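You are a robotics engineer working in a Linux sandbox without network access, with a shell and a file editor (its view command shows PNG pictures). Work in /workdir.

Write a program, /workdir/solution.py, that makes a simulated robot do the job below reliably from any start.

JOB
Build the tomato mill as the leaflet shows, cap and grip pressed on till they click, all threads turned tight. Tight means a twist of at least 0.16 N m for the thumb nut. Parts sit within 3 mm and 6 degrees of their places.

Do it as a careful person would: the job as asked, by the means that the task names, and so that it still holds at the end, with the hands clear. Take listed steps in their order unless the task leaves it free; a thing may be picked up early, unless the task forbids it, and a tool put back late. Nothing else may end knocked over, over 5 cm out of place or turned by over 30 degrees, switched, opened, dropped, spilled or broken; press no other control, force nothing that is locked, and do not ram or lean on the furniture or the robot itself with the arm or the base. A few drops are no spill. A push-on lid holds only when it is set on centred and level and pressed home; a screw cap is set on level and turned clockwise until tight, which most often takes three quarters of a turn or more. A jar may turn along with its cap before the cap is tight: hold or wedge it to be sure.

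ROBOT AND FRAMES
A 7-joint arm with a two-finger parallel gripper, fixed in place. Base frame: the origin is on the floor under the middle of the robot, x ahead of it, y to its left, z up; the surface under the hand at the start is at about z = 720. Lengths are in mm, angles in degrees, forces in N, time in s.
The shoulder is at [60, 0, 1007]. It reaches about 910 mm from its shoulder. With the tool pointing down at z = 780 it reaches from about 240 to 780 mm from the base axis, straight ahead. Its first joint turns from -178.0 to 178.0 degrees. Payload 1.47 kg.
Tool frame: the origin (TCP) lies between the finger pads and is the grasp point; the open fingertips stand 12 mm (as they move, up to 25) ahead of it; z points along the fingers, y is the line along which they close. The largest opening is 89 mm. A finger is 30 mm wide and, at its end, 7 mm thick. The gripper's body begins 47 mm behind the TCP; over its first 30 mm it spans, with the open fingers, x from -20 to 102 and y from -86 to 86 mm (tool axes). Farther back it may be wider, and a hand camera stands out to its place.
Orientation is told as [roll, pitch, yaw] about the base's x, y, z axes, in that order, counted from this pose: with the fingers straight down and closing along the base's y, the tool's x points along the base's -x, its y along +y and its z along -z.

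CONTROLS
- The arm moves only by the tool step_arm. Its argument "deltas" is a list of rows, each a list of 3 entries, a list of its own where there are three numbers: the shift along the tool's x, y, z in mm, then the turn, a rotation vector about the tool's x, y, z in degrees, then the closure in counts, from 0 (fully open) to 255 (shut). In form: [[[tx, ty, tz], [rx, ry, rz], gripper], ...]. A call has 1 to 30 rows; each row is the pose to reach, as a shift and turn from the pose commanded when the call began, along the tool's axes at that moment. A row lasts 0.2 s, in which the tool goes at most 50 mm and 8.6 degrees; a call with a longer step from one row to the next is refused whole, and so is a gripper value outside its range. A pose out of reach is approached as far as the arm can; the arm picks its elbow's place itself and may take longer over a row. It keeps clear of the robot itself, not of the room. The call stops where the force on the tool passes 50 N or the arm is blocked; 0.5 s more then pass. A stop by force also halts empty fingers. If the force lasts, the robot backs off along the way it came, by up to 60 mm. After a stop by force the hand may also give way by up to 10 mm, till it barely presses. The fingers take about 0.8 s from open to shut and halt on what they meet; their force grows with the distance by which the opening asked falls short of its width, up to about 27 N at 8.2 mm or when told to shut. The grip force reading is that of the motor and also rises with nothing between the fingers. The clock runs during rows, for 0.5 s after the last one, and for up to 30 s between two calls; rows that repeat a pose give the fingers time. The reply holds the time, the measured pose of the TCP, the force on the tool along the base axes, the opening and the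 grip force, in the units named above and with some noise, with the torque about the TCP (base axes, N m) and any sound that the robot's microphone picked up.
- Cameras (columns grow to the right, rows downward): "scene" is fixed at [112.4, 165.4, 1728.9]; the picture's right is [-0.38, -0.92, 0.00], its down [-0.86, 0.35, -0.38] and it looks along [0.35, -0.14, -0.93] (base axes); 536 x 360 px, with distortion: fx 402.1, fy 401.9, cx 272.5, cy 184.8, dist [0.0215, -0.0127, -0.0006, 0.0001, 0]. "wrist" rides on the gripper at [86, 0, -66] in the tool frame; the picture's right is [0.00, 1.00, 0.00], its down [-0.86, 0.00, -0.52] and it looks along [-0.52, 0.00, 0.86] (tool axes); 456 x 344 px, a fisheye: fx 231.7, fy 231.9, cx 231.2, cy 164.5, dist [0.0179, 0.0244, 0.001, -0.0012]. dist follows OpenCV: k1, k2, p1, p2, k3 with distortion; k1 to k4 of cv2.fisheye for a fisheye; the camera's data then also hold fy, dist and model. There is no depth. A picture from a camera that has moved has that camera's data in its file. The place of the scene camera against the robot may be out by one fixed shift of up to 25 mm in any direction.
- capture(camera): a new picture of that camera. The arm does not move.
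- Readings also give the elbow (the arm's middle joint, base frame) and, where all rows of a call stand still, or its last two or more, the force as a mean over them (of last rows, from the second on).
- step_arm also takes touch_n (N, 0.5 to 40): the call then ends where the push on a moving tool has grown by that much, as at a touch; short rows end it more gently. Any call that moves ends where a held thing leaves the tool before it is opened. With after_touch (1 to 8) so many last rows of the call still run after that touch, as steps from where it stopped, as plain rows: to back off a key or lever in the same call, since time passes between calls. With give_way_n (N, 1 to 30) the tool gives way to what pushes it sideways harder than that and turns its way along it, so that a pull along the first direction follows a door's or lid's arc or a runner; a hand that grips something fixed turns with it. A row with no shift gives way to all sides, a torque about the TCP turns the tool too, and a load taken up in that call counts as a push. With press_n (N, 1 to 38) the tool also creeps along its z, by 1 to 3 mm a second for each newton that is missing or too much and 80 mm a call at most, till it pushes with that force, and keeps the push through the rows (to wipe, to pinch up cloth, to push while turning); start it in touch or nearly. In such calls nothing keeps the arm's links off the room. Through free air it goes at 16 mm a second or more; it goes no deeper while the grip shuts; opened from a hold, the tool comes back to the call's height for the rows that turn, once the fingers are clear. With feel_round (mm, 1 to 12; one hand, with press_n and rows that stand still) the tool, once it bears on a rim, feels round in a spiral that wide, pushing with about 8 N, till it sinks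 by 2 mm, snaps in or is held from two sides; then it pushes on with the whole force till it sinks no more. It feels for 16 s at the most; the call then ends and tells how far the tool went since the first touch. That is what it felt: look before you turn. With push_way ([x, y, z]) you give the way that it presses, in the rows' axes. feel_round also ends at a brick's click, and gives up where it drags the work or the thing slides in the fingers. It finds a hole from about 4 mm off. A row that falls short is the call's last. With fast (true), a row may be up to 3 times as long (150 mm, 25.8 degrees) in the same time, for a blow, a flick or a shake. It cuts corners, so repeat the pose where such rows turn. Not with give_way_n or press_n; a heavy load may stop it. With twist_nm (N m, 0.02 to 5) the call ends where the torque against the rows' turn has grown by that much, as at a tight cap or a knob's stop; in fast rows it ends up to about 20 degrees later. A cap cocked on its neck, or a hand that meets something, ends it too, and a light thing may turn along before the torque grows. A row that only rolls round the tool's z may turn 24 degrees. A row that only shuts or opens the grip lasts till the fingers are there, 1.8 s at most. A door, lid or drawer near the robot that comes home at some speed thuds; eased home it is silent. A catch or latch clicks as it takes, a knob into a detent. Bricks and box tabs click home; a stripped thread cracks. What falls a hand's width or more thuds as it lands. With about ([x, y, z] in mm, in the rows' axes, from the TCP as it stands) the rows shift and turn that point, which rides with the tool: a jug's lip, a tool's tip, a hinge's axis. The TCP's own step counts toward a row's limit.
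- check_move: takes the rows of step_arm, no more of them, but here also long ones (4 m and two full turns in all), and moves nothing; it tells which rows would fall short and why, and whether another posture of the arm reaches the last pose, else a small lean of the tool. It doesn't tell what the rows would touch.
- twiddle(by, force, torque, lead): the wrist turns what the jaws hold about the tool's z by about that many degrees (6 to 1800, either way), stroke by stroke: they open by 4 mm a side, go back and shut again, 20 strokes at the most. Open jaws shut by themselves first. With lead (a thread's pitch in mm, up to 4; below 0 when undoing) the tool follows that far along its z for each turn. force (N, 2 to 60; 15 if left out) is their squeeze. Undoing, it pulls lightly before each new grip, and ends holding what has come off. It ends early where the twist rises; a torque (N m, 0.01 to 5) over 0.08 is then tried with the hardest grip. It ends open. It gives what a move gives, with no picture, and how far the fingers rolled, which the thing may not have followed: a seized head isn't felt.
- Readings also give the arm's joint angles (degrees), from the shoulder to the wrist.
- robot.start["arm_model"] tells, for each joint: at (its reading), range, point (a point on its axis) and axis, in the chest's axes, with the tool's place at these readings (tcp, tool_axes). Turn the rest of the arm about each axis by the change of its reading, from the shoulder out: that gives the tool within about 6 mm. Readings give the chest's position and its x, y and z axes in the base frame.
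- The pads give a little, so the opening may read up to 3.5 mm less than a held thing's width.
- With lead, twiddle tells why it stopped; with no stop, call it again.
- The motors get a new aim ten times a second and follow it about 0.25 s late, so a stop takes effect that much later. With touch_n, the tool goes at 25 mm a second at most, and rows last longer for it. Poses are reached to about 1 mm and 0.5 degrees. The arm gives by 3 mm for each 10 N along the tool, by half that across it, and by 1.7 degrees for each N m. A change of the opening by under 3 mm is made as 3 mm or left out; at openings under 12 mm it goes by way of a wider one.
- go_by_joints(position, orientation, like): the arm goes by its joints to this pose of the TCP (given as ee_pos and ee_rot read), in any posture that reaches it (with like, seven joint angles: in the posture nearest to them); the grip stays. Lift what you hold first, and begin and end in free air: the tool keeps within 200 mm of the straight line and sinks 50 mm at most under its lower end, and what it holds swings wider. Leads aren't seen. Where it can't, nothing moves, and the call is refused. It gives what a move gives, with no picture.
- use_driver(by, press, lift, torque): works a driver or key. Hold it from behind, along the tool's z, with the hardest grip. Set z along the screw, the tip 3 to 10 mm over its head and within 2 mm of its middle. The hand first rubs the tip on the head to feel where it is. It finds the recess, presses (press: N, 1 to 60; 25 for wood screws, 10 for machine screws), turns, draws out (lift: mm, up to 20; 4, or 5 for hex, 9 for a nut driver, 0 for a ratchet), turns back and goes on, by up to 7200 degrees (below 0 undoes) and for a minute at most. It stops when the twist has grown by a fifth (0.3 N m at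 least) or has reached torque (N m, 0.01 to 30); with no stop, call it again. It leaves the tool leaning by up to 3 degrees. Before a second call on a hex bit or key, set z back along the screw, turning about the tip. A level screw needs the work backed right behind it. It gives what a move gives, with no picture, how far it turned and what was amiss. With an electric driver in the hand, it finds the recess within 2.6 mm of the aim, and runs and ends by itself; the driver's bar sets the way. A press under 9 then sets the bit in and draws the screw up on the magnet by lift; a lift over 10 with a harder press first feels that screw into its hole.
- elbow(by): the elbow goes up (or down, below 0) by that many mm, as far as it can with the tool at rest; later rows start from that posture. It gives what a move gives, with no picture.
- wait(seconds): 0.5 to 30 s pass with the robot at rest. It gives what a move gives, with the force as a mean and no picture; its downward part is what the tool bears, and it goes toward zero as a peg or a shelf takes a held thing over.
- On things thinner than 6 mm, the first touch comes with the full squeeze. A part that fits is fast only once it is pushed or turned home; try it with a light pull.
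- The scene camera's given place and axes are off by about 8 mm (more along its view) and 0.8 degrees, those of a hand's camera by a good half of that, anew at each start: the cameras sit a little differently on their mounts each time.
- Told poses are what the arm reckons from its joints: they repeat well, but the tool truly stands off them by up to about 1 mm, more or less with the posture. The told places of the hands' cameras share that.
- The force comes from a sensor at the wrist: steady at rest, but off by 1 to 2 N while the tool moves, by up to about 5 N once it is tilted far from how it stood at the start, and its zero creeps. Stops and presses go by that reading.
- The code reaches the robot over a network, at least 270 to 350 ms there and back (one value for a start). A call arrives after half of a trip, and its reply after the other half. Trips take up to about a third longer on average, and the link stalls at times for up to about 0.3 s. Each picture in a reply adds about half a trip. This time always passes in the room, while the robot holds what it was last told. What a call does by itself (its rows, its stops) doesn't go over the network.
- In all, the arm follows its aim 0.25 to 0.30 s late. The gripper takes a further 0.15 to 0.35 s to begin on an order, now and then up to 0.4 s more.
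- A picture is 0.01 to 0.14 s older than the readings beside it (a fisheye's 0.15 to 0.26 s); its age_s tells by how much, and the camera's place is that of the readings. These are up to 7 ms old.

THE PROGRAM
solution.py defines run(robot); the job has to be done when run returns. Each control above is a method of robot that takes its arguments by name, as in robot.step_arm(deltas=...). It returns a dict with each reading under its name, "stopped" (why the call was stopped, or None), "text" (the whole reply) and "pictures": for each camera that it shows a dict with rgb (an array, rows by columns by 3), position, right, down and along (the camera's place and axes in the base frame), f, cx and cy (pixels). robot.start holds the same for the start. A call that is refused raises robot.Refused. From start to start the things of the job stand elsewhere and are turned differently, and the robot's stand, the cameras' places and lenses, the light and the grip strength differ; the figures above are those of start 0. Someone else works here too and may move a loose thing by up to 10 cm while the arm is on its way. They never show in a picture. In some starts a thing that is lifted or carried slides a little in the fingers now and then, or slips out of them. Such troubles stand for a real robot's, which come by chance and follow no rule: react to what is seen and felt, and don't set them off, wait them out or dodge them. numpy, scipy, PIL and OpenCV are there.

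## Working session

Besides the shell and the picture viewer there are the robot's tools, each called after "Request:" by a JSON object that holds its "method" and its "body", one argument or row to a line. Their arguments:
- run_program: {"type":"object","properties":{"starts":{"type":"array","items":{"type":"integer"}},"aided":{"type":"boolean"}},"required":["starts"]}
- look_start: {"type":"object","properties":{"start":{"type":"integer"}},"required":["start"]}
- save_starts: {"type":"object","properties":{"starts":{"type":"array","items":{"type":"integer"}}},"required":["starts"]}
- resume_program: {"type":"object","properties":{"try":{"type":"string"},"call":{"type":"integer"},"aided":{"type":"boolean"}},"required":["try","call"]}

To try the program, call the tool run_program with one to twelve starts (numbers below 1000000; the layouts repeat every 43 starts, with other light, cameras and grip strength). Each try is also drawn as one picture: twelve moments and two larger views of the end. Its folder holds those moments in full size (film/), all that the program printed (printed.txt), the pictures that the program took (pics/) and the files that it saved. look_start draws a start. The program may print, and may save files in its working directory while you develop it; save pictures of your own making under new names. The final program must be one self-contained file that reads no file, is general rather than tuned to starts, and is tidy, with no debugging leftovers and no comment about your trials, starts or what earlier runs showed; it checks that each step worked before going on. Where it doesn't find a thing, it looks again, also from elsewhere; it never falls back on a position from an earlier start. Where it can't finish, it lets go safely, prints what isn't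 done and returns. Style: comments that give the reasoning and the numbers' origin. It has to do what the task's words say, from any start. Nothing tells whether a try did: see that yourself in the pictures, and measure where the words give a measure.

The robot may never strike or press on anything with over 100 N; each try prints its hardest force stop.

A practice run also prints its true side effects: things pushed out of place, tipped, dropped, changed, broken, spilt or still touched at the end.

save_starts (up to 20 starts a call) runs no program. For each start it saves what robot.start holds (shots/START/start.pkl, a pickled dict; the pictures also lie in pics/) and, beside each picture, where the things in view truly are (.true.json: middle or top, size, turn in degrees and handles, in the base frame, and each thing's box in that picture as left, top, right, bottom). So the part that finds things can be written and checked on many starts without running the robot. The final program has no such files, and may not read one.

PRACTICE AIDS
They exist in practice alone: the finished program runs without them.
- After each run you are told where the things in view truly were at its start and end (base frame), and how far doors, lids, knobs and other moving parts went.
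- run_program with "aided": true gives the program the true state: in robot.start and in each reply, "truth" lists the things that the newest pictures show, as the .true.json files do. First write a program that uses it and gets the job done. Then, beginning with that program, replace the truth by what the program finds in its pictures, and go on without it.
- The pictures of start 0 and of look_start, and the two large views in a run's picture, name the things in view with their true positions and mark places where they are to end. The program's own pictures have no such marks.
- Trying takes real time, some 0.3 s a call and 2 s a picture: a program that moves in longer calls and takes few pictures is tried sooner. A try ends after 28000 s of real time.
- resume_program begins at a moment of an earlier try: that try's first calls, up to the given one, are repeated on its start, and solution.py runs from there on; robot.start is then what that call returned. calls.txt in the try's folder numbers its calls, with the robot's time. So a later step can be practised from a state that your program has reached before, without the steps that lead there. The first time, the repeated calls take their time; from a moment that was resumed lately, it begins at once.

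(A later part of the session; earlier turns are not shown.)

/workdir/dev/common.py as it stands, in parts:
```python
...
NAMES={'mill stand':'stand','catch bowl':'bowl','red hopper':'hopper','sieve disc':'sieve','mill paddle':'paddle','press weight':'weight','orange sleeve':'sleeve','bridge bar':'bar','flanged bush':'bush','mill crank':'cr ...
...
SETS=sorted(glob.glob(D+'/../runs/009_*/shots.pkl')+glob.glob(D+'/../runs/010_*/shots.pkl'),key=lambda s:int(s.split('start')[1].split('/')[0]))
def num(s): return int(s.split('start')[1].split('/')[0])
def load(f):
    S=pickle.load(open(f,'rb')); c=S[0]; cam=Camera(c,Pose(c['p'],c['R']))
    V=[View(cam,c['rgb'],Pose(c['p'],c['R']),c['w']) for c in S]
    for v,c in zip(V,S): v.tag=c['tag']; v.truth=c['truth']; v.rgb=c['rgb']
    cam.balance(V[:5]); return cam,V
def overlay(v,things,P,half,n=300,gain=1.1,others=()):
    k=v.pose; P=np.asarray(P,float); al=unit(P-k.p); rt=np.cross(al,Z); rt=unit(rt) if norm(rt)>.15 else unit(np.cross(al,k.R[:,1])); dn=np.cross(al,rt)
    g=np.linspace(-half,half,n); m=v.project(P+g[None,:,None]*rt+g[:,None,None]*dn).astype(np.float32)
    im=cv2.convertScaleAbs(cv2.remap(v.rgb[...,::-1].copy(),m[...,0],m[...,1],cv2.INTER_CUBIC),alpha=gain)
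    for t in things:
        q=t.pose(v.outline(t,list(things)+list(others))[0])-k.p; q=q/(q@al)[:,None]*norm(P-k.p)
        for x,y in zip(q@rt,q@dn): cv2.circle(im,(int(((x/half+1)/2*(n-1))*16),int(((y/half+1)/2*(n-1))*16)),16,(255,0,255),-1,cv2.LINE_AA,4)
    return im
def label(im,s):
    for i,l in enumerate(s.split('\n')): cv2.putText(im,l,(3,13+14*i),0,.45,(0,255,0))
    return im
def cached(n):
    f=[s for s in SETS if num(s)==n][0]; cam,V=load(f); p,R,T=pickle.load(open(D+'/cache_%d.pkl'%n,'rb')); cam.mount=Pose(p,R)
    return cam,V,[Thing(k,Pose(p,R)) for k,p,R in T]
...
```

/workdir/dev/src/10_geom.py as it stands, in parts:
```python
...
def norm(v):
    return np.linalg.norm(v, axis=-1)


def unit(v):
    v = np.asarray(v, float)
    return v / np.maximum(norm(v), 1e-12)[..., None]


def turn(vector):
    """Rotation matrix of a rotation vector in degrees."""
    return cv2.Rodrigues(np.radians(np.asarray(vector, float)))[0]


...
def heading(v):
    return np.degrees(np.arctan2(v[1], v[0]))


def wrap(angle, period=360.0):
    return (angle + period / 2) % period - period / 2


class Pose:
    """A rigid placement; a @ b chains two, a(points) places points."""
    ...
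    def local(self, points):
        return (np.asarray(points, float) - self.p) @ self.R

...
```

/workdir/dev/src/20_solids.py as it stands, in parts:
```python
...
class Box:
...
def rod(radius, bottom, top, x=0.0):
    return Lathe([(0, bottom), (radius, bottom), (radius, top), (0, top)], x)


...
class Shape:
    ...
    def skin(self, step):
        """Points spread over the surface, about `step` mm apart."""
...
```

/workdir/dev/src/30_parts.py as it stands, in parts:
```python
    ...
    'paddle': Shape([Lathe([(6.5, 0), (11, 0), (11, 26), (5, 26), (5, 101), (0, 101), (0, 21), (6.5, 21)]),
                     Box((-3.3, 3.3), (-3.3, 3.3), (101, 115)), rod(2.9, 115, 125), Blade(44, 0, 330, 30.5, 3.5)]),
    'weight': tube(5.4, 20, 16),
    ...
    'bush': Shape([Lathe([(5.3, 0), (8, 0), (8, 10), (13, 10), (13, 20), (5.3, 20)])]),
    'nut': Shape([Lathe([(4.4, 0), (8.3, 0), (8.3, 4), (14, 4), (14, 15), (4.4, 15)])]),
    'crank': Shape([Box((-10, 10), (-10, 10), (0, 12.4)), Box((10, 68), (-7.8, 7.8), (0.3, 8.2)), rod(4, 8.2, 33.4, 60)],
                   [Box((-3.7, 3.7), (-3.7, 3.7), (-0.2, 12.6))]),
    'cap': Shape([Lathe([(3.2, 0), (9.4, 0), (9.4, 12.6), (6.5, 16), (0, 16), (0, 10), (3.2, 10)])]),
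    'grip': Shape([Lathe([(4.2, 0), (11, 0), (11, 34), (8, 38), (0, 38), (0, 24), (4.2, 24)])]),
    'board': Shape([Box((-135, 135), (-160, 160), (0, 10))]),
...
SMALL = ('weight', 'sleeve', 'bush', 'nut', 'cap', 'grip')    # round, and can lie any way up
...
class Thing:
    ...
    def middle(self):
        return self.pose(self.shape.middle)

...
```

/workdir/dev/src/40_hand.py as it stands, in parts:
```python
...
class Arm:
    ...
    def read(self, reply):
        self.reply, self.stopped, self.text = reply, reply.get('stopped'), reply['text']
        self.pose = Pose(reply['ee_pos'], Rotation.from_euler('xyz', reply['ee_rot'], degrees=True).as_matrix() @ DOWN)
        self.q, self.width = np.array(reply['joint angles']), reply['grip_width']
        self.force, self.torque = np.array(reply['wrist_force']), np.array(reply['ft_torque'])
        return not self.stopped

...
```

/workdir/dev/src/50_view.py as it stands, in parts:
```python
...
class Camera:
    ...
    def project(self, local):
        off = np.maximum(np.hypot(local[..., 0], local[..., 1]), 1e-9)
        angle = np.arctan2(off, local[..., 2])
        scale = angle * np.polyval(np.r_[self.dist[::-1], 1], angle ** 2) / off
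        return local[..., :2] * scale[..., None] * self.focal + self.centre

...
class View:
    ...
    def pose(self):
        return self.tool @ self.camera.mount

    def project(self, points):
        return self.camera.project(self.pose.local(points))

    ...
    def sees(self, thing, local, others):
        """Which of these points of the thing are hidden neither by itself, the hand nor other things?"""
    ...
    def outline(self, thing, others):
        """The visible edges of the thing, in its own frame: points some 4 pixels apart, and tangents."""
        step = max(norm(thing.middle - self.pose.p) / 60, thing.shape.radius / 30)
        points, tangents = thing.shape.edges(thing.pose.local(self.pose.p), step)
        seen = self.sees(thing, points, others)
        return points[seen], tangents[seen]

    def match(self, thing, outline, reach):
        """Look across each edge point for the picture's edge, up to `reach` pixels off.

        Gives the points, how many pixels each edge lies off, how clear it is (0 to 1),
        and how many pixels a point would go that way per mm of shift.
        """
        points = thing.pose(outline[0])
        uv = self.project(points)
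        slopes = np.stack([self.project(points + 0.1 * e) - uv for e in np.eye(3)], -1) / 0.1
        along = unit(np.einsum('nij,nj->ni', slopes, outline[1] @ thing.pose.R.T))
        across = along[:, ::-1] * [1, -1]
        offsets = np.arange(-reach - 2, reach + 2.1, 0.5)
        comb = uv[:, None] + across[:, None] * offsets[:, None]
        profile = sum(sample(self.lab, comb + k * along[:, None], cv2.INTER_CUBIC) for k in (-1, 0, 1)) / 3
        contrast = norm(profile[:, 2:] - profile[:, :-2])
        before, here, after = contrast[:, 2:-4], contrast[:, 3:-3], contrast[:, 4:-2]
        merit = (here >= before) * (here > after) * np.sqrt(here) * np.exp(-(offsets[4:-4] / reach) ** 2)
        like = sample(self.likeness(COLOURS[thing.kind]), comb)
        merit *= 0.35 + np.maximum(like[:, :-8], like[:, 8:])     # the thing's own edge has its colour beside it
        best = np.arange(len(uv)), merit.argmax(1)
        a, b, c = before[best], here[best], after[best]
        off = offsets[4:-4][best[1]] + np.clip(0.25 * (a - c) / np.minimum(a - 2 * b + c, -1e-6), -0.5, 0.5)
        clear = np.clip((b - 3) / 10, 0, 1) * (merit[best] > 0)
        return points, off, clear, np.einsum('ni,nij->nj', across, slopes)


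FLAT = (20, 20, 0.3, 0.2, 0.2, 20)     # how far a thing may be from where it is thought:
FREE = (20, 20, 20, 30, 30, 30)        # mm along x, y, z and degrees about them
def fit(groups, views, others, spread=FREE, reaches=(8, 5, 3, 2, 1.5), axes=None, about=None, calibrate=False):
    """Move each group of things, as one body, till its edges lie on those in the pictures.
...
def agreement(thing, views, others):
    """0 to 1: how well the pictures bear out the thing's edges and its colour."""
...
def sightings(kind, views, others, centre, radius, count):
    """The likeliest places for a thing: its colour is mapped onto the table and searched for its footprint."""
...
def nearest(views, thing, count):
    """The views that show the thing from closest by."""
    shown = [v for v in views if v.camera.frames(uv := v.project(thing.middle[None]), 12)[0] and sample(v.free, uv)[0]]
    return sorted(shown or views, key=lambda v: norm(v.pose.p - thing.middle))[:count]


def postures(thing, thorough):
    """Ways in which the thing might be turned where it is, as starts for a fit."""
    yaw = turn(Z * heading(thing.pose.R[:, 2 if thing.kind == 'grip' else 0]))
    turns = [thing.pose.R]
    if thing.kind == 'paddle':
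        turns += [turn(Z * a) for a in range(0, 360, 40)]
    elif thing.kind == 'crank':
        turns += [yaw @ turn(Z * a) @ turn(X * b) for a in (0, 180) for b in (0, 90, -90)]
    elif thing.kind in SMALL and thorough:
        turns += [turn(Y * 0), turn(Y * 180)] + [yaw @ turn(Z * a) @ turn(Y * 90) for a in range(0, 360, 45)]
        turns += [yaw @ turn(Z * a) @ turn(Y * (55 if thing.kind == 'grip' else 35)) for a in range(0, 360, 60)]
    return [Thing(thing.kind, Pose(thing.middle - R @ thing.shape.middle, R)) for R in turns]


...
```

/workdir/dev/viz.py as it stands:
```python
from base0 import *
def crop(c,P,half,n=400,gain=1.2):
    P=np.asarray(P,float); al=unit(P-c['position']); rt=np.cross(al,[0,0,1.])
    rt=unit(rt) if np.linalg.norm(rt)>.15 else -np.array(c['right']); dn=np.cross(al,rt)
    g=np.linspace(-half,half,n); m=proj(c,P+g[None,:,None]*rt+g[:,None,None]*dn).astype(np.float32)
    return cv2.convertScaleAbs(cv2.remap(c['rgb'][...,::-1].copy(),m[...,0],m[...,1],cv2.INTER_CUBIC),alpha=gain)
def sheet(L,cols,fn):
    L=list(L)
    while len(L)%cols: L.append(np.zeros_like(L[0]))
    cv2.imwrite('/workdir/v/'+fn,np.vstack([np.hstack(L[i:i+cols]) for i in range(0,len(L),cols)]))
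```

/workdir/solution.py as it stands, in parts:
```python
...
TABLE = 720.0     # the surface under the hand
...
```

View /workdir/v/a.png

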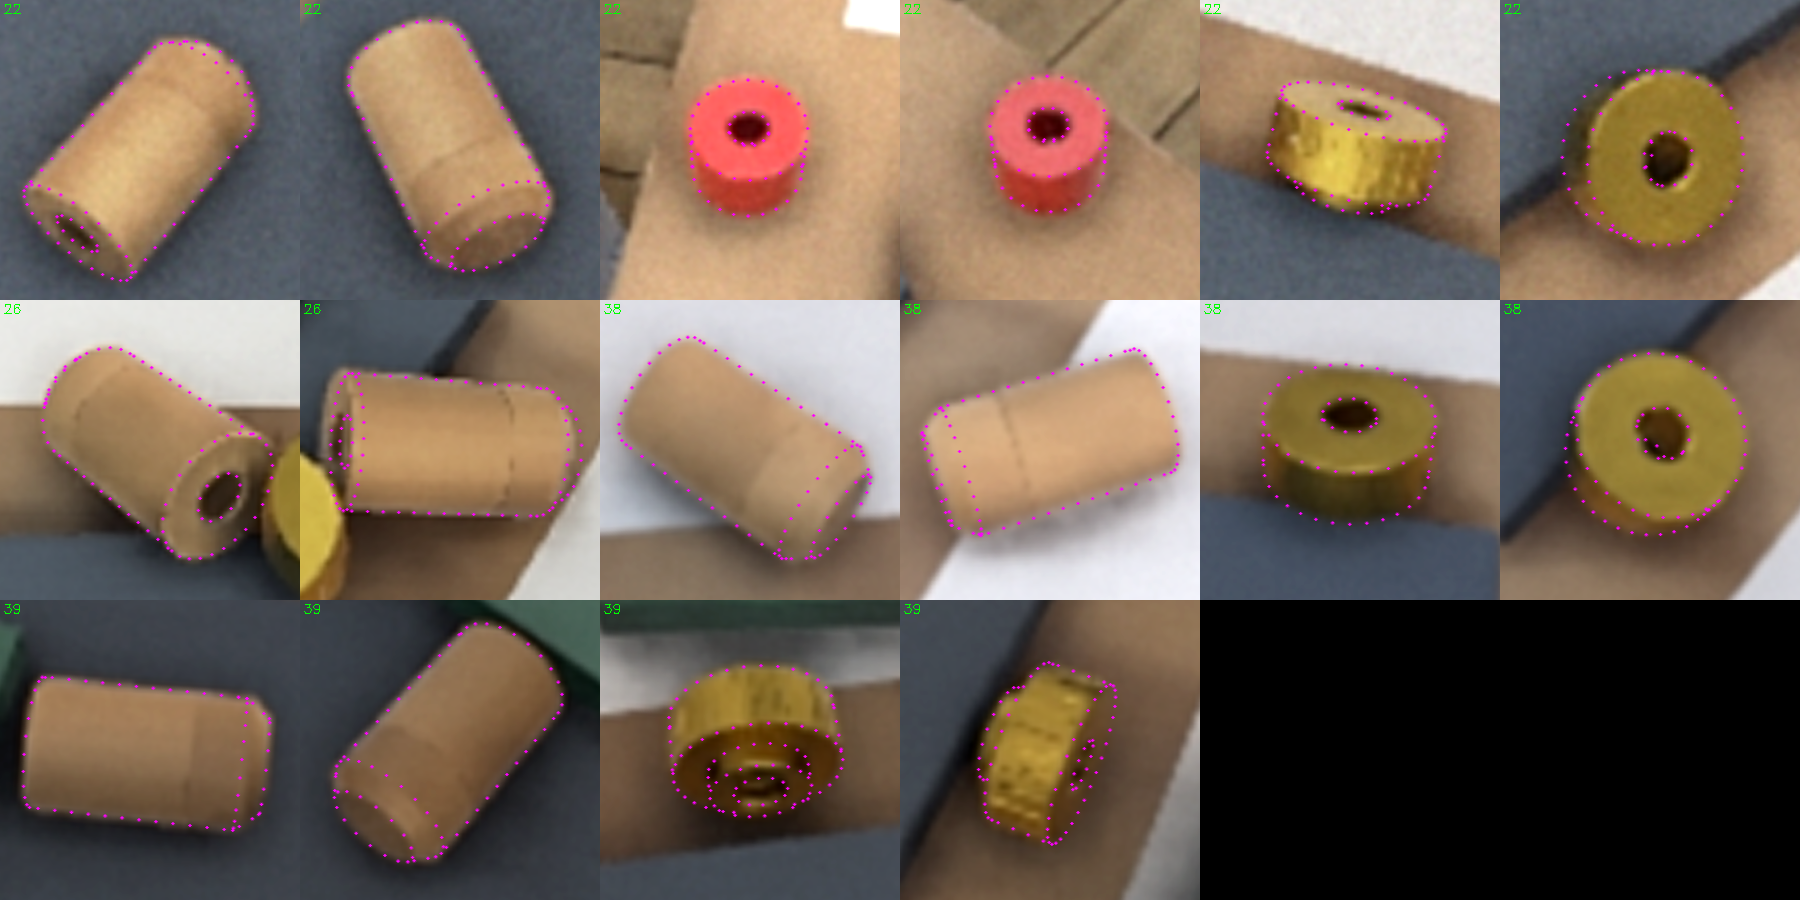

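```bash
cd /workdir/dev && python - <<'E'
p='/workdir/dev/src/50_view.py'; s=open(p).read()
a=s.index('def postures(')
s=s[:a]+'''def postures(thing):
    """Ways in which the thing might be turned where it is."""
    R = thing.pose.R
    yaw = turn(Z * heading(R[:, 2 if thing.kind in SMALL else 0]))
    if thing.kind == 'paddle':
        return [R @ turn(Z * a) for a in range(0, 360, 40)]
    if thing.kind == 'crank':
        return [R] + [yaw @ turn(Z * a) @ turn(X * b) for a in (0, 180) for b in (0, 90, -90)]
    if thing.kind in SMALL:
        leans = [(0, 0), (0, 180)] + [(a, 90) for a in range(0, 360, 45)] + [(a, 40) for a in range(0, 360, 60)]
        return [R, R @ turn(Y * 180)] + [yaw @ turn(Z * a) @ turn(Y * b) for a, b in leans]
    return [R]


def settle(thing, views, others, rounds, spread=FREE, turns=postures):
    """The pose near the thing's that the pictures bear out best, and its agreement with them.

    A fit only finds the nearest match, so it starts from every posture, and in later
    rounds again from the best place so far and from small jolts of the best poses.
    """
    def guess(middle, R):
        return Thing(thing.kind, Pose(middle - R @ thing.shape.middle, R))

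    random, ranked, others = np.random.default_rng(0), [], [t for t in others if t is not thing]
    jolt = np.minimum(np.array(spread) / 3, [3] * 3 + [200 / thing.shape.radius] * 3)
    for _ in range(rounds):
        best = ranked[0][0] if ranked else thing
        guesses = [guess(best.middle, R) for R in turns(best)]
        for (parent, _), _ in itertools.product(ranked[:2], range(3)):
            shift, spin = random.normal(0, jolt).reshape(2, 3)
            guesses.append(guess(parent.middle + shift, turn(spin) @ parent.pose.R))
        for one in guesses:
            fit([[one]], views, others, spread, (9, 6, 4, 3, 2))
            ranked.append((one, agreement(one, views, others)))
        ranked.sort(key=lambda pair: -pair[1])
    return ranked[0]


def identify(kind, views, others, centre, radius):
    """Things of this kind that the pictures may show round `centre`, each with its agreement, the likeliest first."""
    spread = FLAT if kind in ('stand', 'board', 'leaflet') else (20, 20, 10, 10, 10, 30)
    turns = postures if kind in ('paddle', 'crank') else lambda t: [t.pose.R, t.pose.R @ turn(Y * 180)][:1 + (kind == 'grip')]
    found = []
    for thing, answer in sightings(kind, views, others, centre, radius, 8 if kind == 'grip' else 4):
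        if found and answer < 0.6 * found[0][2]:
            break
        found.append((*settle(thing, nearest(views, thing, 3), others, 2, spread, turns), answer))
    return [entry[:2] for entry in sorted(found, key=lambda entry: -entry[1] * np.sqrt(entry[2]))]
'''
s=s.replace("            step = max(norm(thing","            step = max(norm(thing")
open(p,'w').write(s)
p='/workdir/dev/src/30_parts.py'; s=open(p).read()
s=s.replace("[(4.2, 0), (11, 0), (11, 34), (8, 38), (0, 38), (0, 24), (4.2, 24)]","[(4.1, 0), (11, 0), (11, 35), (8, 38), (0, 38), (0, 27), (4.1, 27)]")
s=s.replace("[(4.4, 0), (8.3, 0), (8.3, 4), (14, 4), (14, 15), (4.4, 15)]","[(4.2, 0), (8.3, 0), (8.3, 4), (14, 4), (14, 15), (4.2, 15)]")
s=s.replace("[(3.2, 0), (9.4, 0), (9.4, 12.6), (6.5, 16), (0, 16), (0, 10), (3.2, 10)]","[(3, 0), (9.4, 0), (9.4, 12.8), (6.5, 16), (0, 16), (0, 10), (3, 10)]")
s=s.replace("rod(2.9, 115, 125)","rod(2.6, 115, 124.6)").replace("Box((-3.3, 3.3), (-3.3, 3.3), (101, 115))","Box((-3.2, 3.2), (-3.2, 3.2), (101, 115))")
s=s.replace("Box((-3.7, 3.7), (-3.7, 3.7), (-0.2, 12.6))","Box((-3.55, 3.55), (-3.55, 3.55), (-0.2, 12.6))")
open(p,'w').write(s)
E
cat > d2.py <<'E'
from common import *
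N2=dict(NAMES); N2.update({'mill leaflet':'leaflet','mill parts board':'board'})
for f in SETS:
    n=num(f)
    if len(sys.argv)>1 and str(n) not in sys.argv[1:]: continue
    cam,V=load(f); T={}
    for v in V[:8]:
        for t in v.truth:
            k=N2.get(t['name'],'board' if 'board' in t['name'] else None)
            if k: T[k,tuple(t['centre'])]=t
    out=[]; t0=time.time(); things=[]
    for kind in ['stand','board','board','leaflet','hopper','bowl','paddle','sieve','bar','weight','sleeve','sleeve','nut','nut','cap','bush','crank','grip']:
        tr=[(np.array(c),t) for (k,c),t in T.items() if k==kind]; s=''
        C=identify(kind,V[:5] if kind=='stand' else V[:8],things,np.array([400,150,0]),750)
        for i,(th,sc) in enumerate(C[:2]):
            d=min([norm((th.middle-c)[:2]) for c,t in tr]+[999])
            s+=' %.2f'%sc+('(%.0f)'%d if d<25+th.shape.radius/8 else '!!' if i==0 and kind!='leaflet' else '')
        if kind in('leaflet','crank','grip','paddle') or '!!' in s or not C or C[0][1]<.4: out.append(kind+s)
        if C: things.append(C[0][0])
        if kind=='stand': fit([things],V[5:8]+nearest(V[:5],things[0],2),[],FLAT,(20,14,10,7,5,3,2,1.5,1.5),calibrate=True)
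    print(n,'%.1fs'%(time.time()-t0),'; '.join(out),flush=True)
    pickle.dump((cam.mount.p,cam.mount.R,[(t.kind,t.pose.p,t.pose.R) for t in things]),open('cache_%d.pkl'%n,'wb'))
    for a,b in zip(V[8::2],V[9::2]):
        k=NAMES[a.tag[0]]; c=np.array(a.tag[1]); cand=[t for t in things if t.kind==k and norm(t.middle-c)<40]
        tr=min([t for t in b.truth if t['name']==a.tag[0]],key=lambda t:norm(t['centre']-c))
        if not cand or norm(tr['centre']-c)>3: continue
        t0=time.time(); best,sc=settle(cand[0],[a,b],things,3)
        bad=norm(best.middle-c)>3.2 or abs(best.pose.tilt-tr['tilt'])>4 and not(k in('sleeve','weight') and abs(180-best.pose.tilt-tr['tilt'])<4) or k in('paddle','crank') and abs(wrap(best.pose.yaw-tr['yaw']))>3 or k=='grip' and abs(wrap(best.pose.yaw-tr['yaw']))>999
        if bad or sc<.5: print('    ',k,'%.1fs sc %.2f'%(time.time()-t0,sc),(best.middle-c).round(1),'tilt %.1f/%d'%(best.pose.tilt,tr['tilt']),'yaw %.1f/%d'%(best.pose.yaw,tr['yaw']) if k in('paddle','crank') else '','BAD'*int(bad),flush=True)
E
export OMP_NUM_THREADS=1; (python d2.py 0 2 4 5 10 14 15 19 > o1.txt 2>&1 &  python d2.py 22 26 27 33 36 38 39 > o2.txt 2>&1; wait); cat o1.txt o2.txt
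```

```text
0 46.5s leaflet 0.58 0.56; paddle 0.65(1) 0.38; sleeve 0.38(4); crank 0.50(1) 0.53; grip 0.54(0) 0.18
     crank 2.2s sc 0.49 [-0.5  0.3  1.1] tilt 1.9/0 yaw -12.9/-13 
2 46.8s leaflet 0.79 0.30; paddle 0.67(0) 0.47; crank 0.70(1) 0.49; grip 0.55(0) 0.27
4 47.0s leaflet 0.75 0.59; paddle 0.64(1) 0.43; sleeve 0.38(4) 0.40(4); sleeve 0.38(3) 0.40(4); crank 0.56(2) 0.48; grip 0.50(2) 0.37
     crank 2.2s sc 0.47 [ 0.3 -0.3  0.8] tilt 1.3/0 yaw 163.6/163 
5 47.0s leaflet 0.50 0.34; paddle 0.65(2) 0.38; crank 0.59(1) 0.41; grip 0.53(1) 0.32
10 38.3s leaflet 0.82 0.30; paddle 0.70(1) 0.38; crank 0.63(2); grip 0.55(1) 0.26
14 41.0s leaflet 0.42 0.28; paddle 0.61(1) 0.30; crank 0.61(2); grip 0.51(1) 0.36
     crank 2.5s sc 0.52 [1.3 2.2 1.2] tilt 16.5/0 yaw -46.3/-47 BAD
15 41.9s leaflet 0.64 0.35; paddle 0.69(1) 0.47; crank 0.64(0) 0.58; grip 0.37!! 0.27(11)
19 46.4s leaflet 0.29 0.23; paddle 0.67(2) 0.37; crank 0.60(1) 0.48; grip 0.37!! 0.31(9)
     nut 3.6s sc 0.46 [ -3.5  -3.1 -11.2] tilt 31.7/45  BAD
22 42.1s leaflet 0.66 0.49; paddle 0.69(1) 0.43; crank 0.59(2); grip 0.47(1) 0.28
26 42.0s board 0.64!! 0.44(1); leaflet 0.74 0.44; paddle 0.66(1) 0.40; crank 0.59(2) 0.00; grip 0.59(1) 0.55
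     paddle 5.4s sc 0.71 [-0.7 -0.5  3.3] tilt 0.2/0 yaw 150.3/151 BAD
     crank 2.5s sc 0.60 [ 0.4 -0.6  3.6] tilt 2.0/0 yaw 63.9/64 BAD
27 45.9s leaflet 0.36 0.33; paddle 0.66(1) 0.32; crank 0.62(1) 0.60; grip 0.52(2) 0.30
33 39.8s leaflet 0.82 0.28; paddle 0.68(1) 0.42; crank 0.66(0); grip 0.40(12) 0.28
     bowl 1.2s sc 0.41 [-0.6  0.5  2.7] tilt 9.5/11  
36 38.5s leaflet 0.78 0.33; paddle 0.70(1) 0.38; crank 0.62!! 0.55; grip 0.37(5) 0.26
     bar 0.8s sc 0.80 [-1.1 -0.1 -3.3] tilt 16.8/18  BAD
     grip 3.9s sc 0.48 [-1.5 -0.6 -3.6] tilt 88.4/90  BAD
     bowl 1.2s sc 0.40 [1.4 0.9 0. ] tilt 11.5/11  
38 47.8s leaflet 0.63 0.39; paddle 0.65(1) 0.39; crank 0.66(1) 0.50; grip 0.62(0) 0.23
39 38.0s leaflet 0.72 0.47; paddle 0.65(1) 0.38; crank 0.62(1); grip 0.52(1) 0.27
     crank 2.2s sc 0.48 [ 0.3 -0.8 -2.5] tilt 4.3/0 yaw 121.7/120 BAD
     grip 2.8s sc 0.46 [ 0.9 -0.6 -0.4] tilt 90.3/90  
     nut 3.2s sc 0.45 [ 1.4 -0.3  0. ] tilt 89.6/90  
```

```bash
cd /workdir/dev && python - <<'E'
from common import *
L=[]
for n,k in ((36,'crank'),(15,'grip'),(19,'grip'),(33,'grip')):
    cam,V,T=cached(n); O=[t for t in T if t.kind!=k]
    C=identify(k,V[:8],O,np.array([400,150,0]),750)
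    for th,sc in C[:2]:
        for v in nearest(V[:8],th,3): L.append(label(overlay(v,[th],th.middle,55,250,others=O),'%d %.2f %s'%(n,sc,th.middle.round())))
sheet(L,6,'a.png')
E
```

```text
(no output)
```

View /workdir/v/a.png

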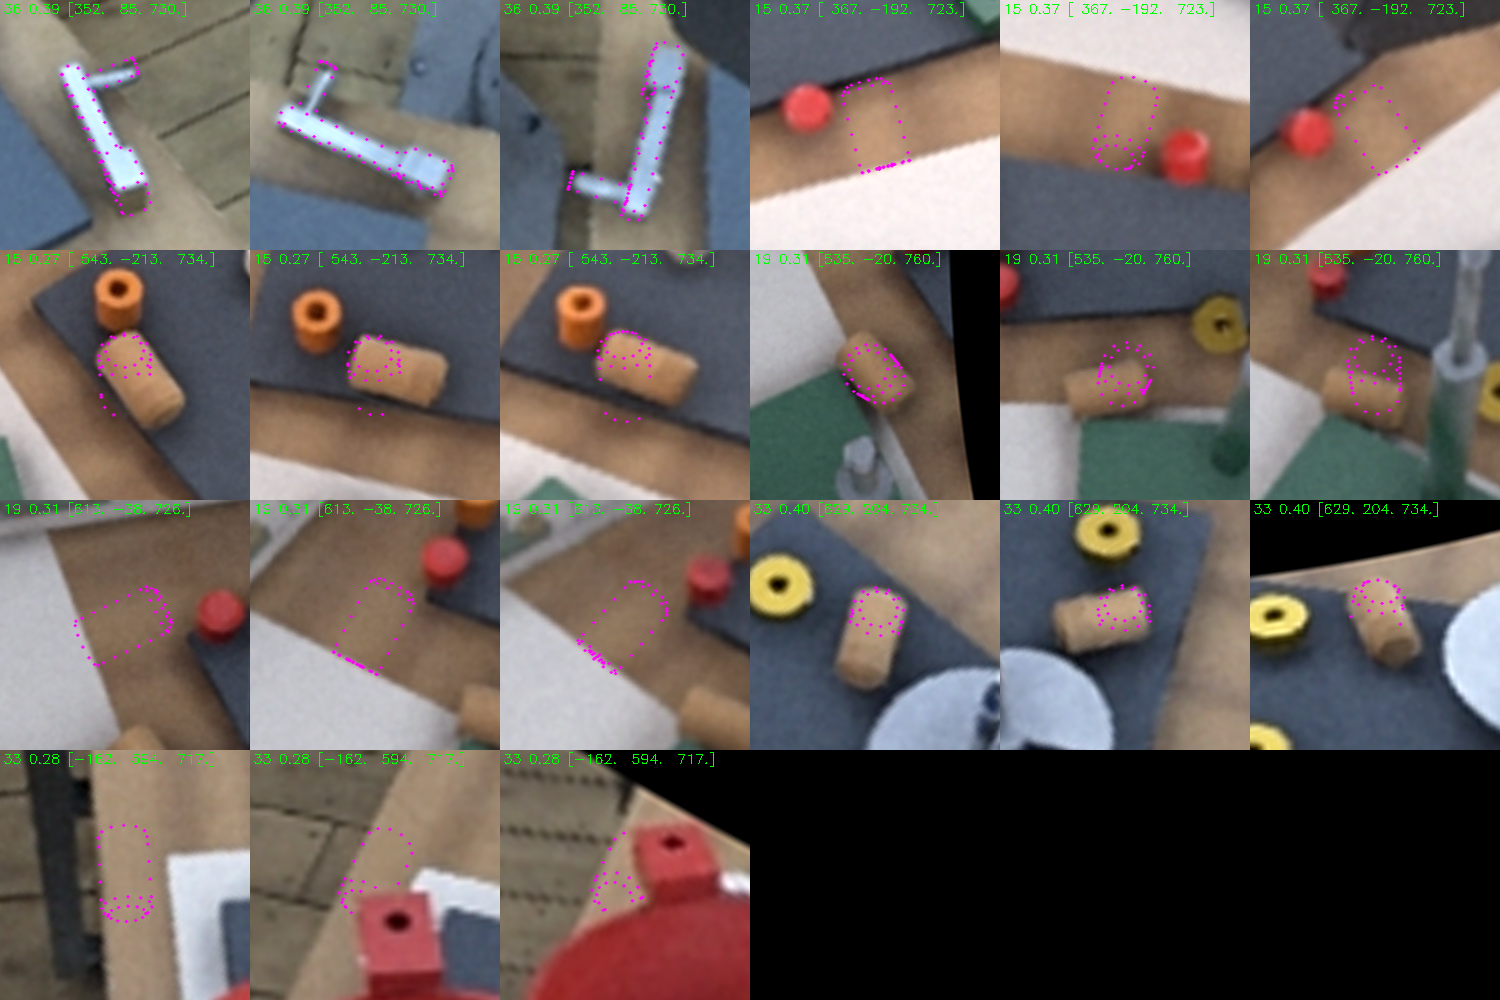

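```bash
cd /workdir/dev && python - <<'E'
p='/workdir/dev/src/50_view.py'; s=open(p).read()
s=s.replace("""        along = unit(np.einsum('nij,nj->ni', slopes, outline[1] @ thing.pose.R.T))
        across = along[:, ::-1] * [1, -1]
""","""        along = unit(np.einsum('nij,nj->ni', slopes, outline[1] @ thing.pose.R.T))
        across = along[:, ::-1] * [1, -1]
""")
s=s.replace('''        seen = self.sees(thing, points, others)
        return points[seen], tangents[seen]
''','''        seen = self.sees(thing, points, others)
        points, tangents = points[seen], tangents[seen]
        apart = np.unique(np.round(self.project(thing.pose(points)) / 2.5), axis=0, return_index=True)[1]
        return points[apart], tangents[apart]
''')
s=s.replace('''def settle(thing, views, others, rounds, spread=FREE, turns=postures):''','''def float_height(thing, others):
    """How far the thing is above the table, the boards or the stand's plate."""
    points = thing.pose(thing.shape.skin(4))
    floor = np.full(len(points), TABLE)
    for other in others:
        if other.kind in ('board', 'stand') and thing.kind not in ('board', 'stand', 'leaflet'):
            floor[(np.abs(other.pose.local(points)[:, :2]) < other.shape.box.half[:2] - 2).all(1)] = BOARD
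    return (points[:, 2] - floor).min()


def settle(thing, views, others, rounds, spread=FREE, turns=postures, resting=True):''')
s=s.replace('''            ranked.append((one, agreement(one, views, others)))
''','''            afloat = max(abs(float_height(one, others)) - 3, 0) if resting else 0
            ranked.append((one, agreement(one, views, others) / (1 + afloat / 12)))
''')
s=s.replace('''    turns = postures if kind in ('paddle', 'crank') else lambda t: [t.pose.R, t.pose.R @ turn(Y * 180)][:1 + (kind == 'grip')]
''','''    turns = postures if kind in ('paddle', 'crank', 'grip') else lambda thing: [thing.pose.R]
''')
s=s.replace("8 if kind == 'grip' else 4):","6 if kind == 'grip' else 4):")
s=s.replace("def identify(kind, views, others, centre, radius):","def identify(kind, views, others, centre, radius):")
open(p,'w').write(s)
E
export OMP_NUM_THREADS=1; (python d2.py 0 2 4 5 10 14 15 19 > o1.txt 2>&1 &  python d2.py 22 26 27 33 36 38 39 > o2.txt 2>&1; wait); cat o1.txt o2.txt | sed 's/paddle 0[^;]*;//'
```

```text
Still running in the background as job /tmp/bash_jobs.1000/29028d7cdb14 (pid 2580).
```

```bash
cat /tmp/bash_jobs.1000/29028d7cdb14/stdout; cd /workdir; python - <<'E'
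import pickle
s=pickle.load(open('shots/0/start.pkl','rb')); print(s['arm_model']['range']); print(s.keys())
E
cat runs/010_start5/calls.txt | cut -c1-250 | head -8
```

```text
0 66.7s leaflet 0.57 0.53;  crank 0.52(1) 0.31; grip 0.55(0) 0.23
2 59.5s leaflet 0.79 0.30; bowl 0.38(1);  crank 0.70(0) 0.49; grip 0.58(1) 0.27
4 60.0s leaflet 0.57 0.21;  sleeve 0.38(1) 0.33(4); crank 0.57(1) 0.38; grip 0.52(2) 0.24
     crank 2.3s sc 0.47 [ 0.3 -0.3  0.6] tilt 1.2/0 yaw 163.6/163 
5 57.9s leaflet 0.50 0.35;  crank 0.61(1) 0.15; grip 0.53(0) 0.23
10 53.1s leaflet 0.81 0.30;  crank 0.63(0); grip 0.56(1) 0.25
14 51.8s leaflet 0.41 0.28;  crank 0.63(1); grip 0.52(2) 0.24
     crank 2.2s sc 0.54 [1.3 2.2 1.9] tilt 15.9/0 yaw -46.4/-47 BAD
15 57.9s leaflet 0.66 0.28;  crank 0.64(0) 0.33; grip 0.51(1) 0.23
19 57.8s leaflet 0.35 0.23;  crank 0.60(1) 0.35; grip 0.56(0) 0.25
     nut 3.2s sc 0.45 [ 1.  -0.4 -0.3] tilt 44.4/45  
22 58.1s leaflet 0.65 0.30;  crank 0.57(1); grip 0.49(1) 0.30
26 54.8s board 0.65!! 0.44(1); leaflet 0.75 0.51;  crank 0.56(1); grip 0.61(1) 0.38
     crank 2.4s sc 0.58 [ 0.5 -0.8  3.2] tilt 1.0/0 yaw 63.6/64 BAD
     grip 3.5s sc 0.58 [ 2.4 -0.2  2.4] tilt 71.7/109  BAD
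27 59.7s leaflet 0.36 0.32;  crank 0.64(1) 0.33; grip 0.55(0) 0.26
33 52.2s leaflet 0.82 0.24;  crank 0.68(1); grip 0.54(0) 0.25
     bowl 1.3s sc 0.41 [-0.6  0.5  2.7] tilt 9.4/11  
36 48.7s leaflet 0.80 0.32;  crank 0.45(2) 0.49; grip 0.55(1) 0.31
     crank 2.4s sc 0.36 [-0.6 -3.2  4.7] tilt 73.4/90 yaw -51.0/-57 BAD
     grip 4.3s sc 0.48 [ 0.9  0.9 -1.2] tilt 94.7/90  BAD
     bowl 1.3s sc 0.40 [1.4 0.9 1.3] tilt 11.4/11  
38 56.1s leaflet 0.62 0.39;  crank 0.66(1) 0.37; grip 0.62(1) 0.22
39 47.7s leaflet 0.71 0.44;  nut 0.30(6); crank 0.61(2); grip 0.52(2) 0.24
     crank 2.4s sc 0.48 [ 1.5 -1.1 -0.1] tilt 2.8/0 yaw 119.5/120 
     grip 3.1s sc 0.46 [ 0.9 -0.6  0.1] tilt 90.2/90  
     nut 3.5s sc 0.46 [ 1.5 -0.3  0.5] tilt 90.3/90  
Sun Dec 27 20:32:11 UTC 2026
[[-175.0, 175.0], [-116.0, 118.0], [-175.0, 175.0], [-3.0, 181.0], [-175.0, 175.0], [-95.0, 178.0], [-175.0, 175.0]]
dict_keys(['stopped', 'text', 'time_s', 'ee_pos', 'ee_rot', 'wrist_force', 'ft_torque', 'grip_width', 'gripper_force', 'joint angles', 'elbow', 'chest position', 'chest axes', 'pictures', 'arm_model'])
1 0.9 s step_arm
2 4.6 s go_by_joints
3 6.4 s go_by_joints
4 8.1 s go_by_joints
5 8.5 s capture
6 10.4 s go_by_joints
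7 10.8 s capture
8 12.9 s go_by_joints
```

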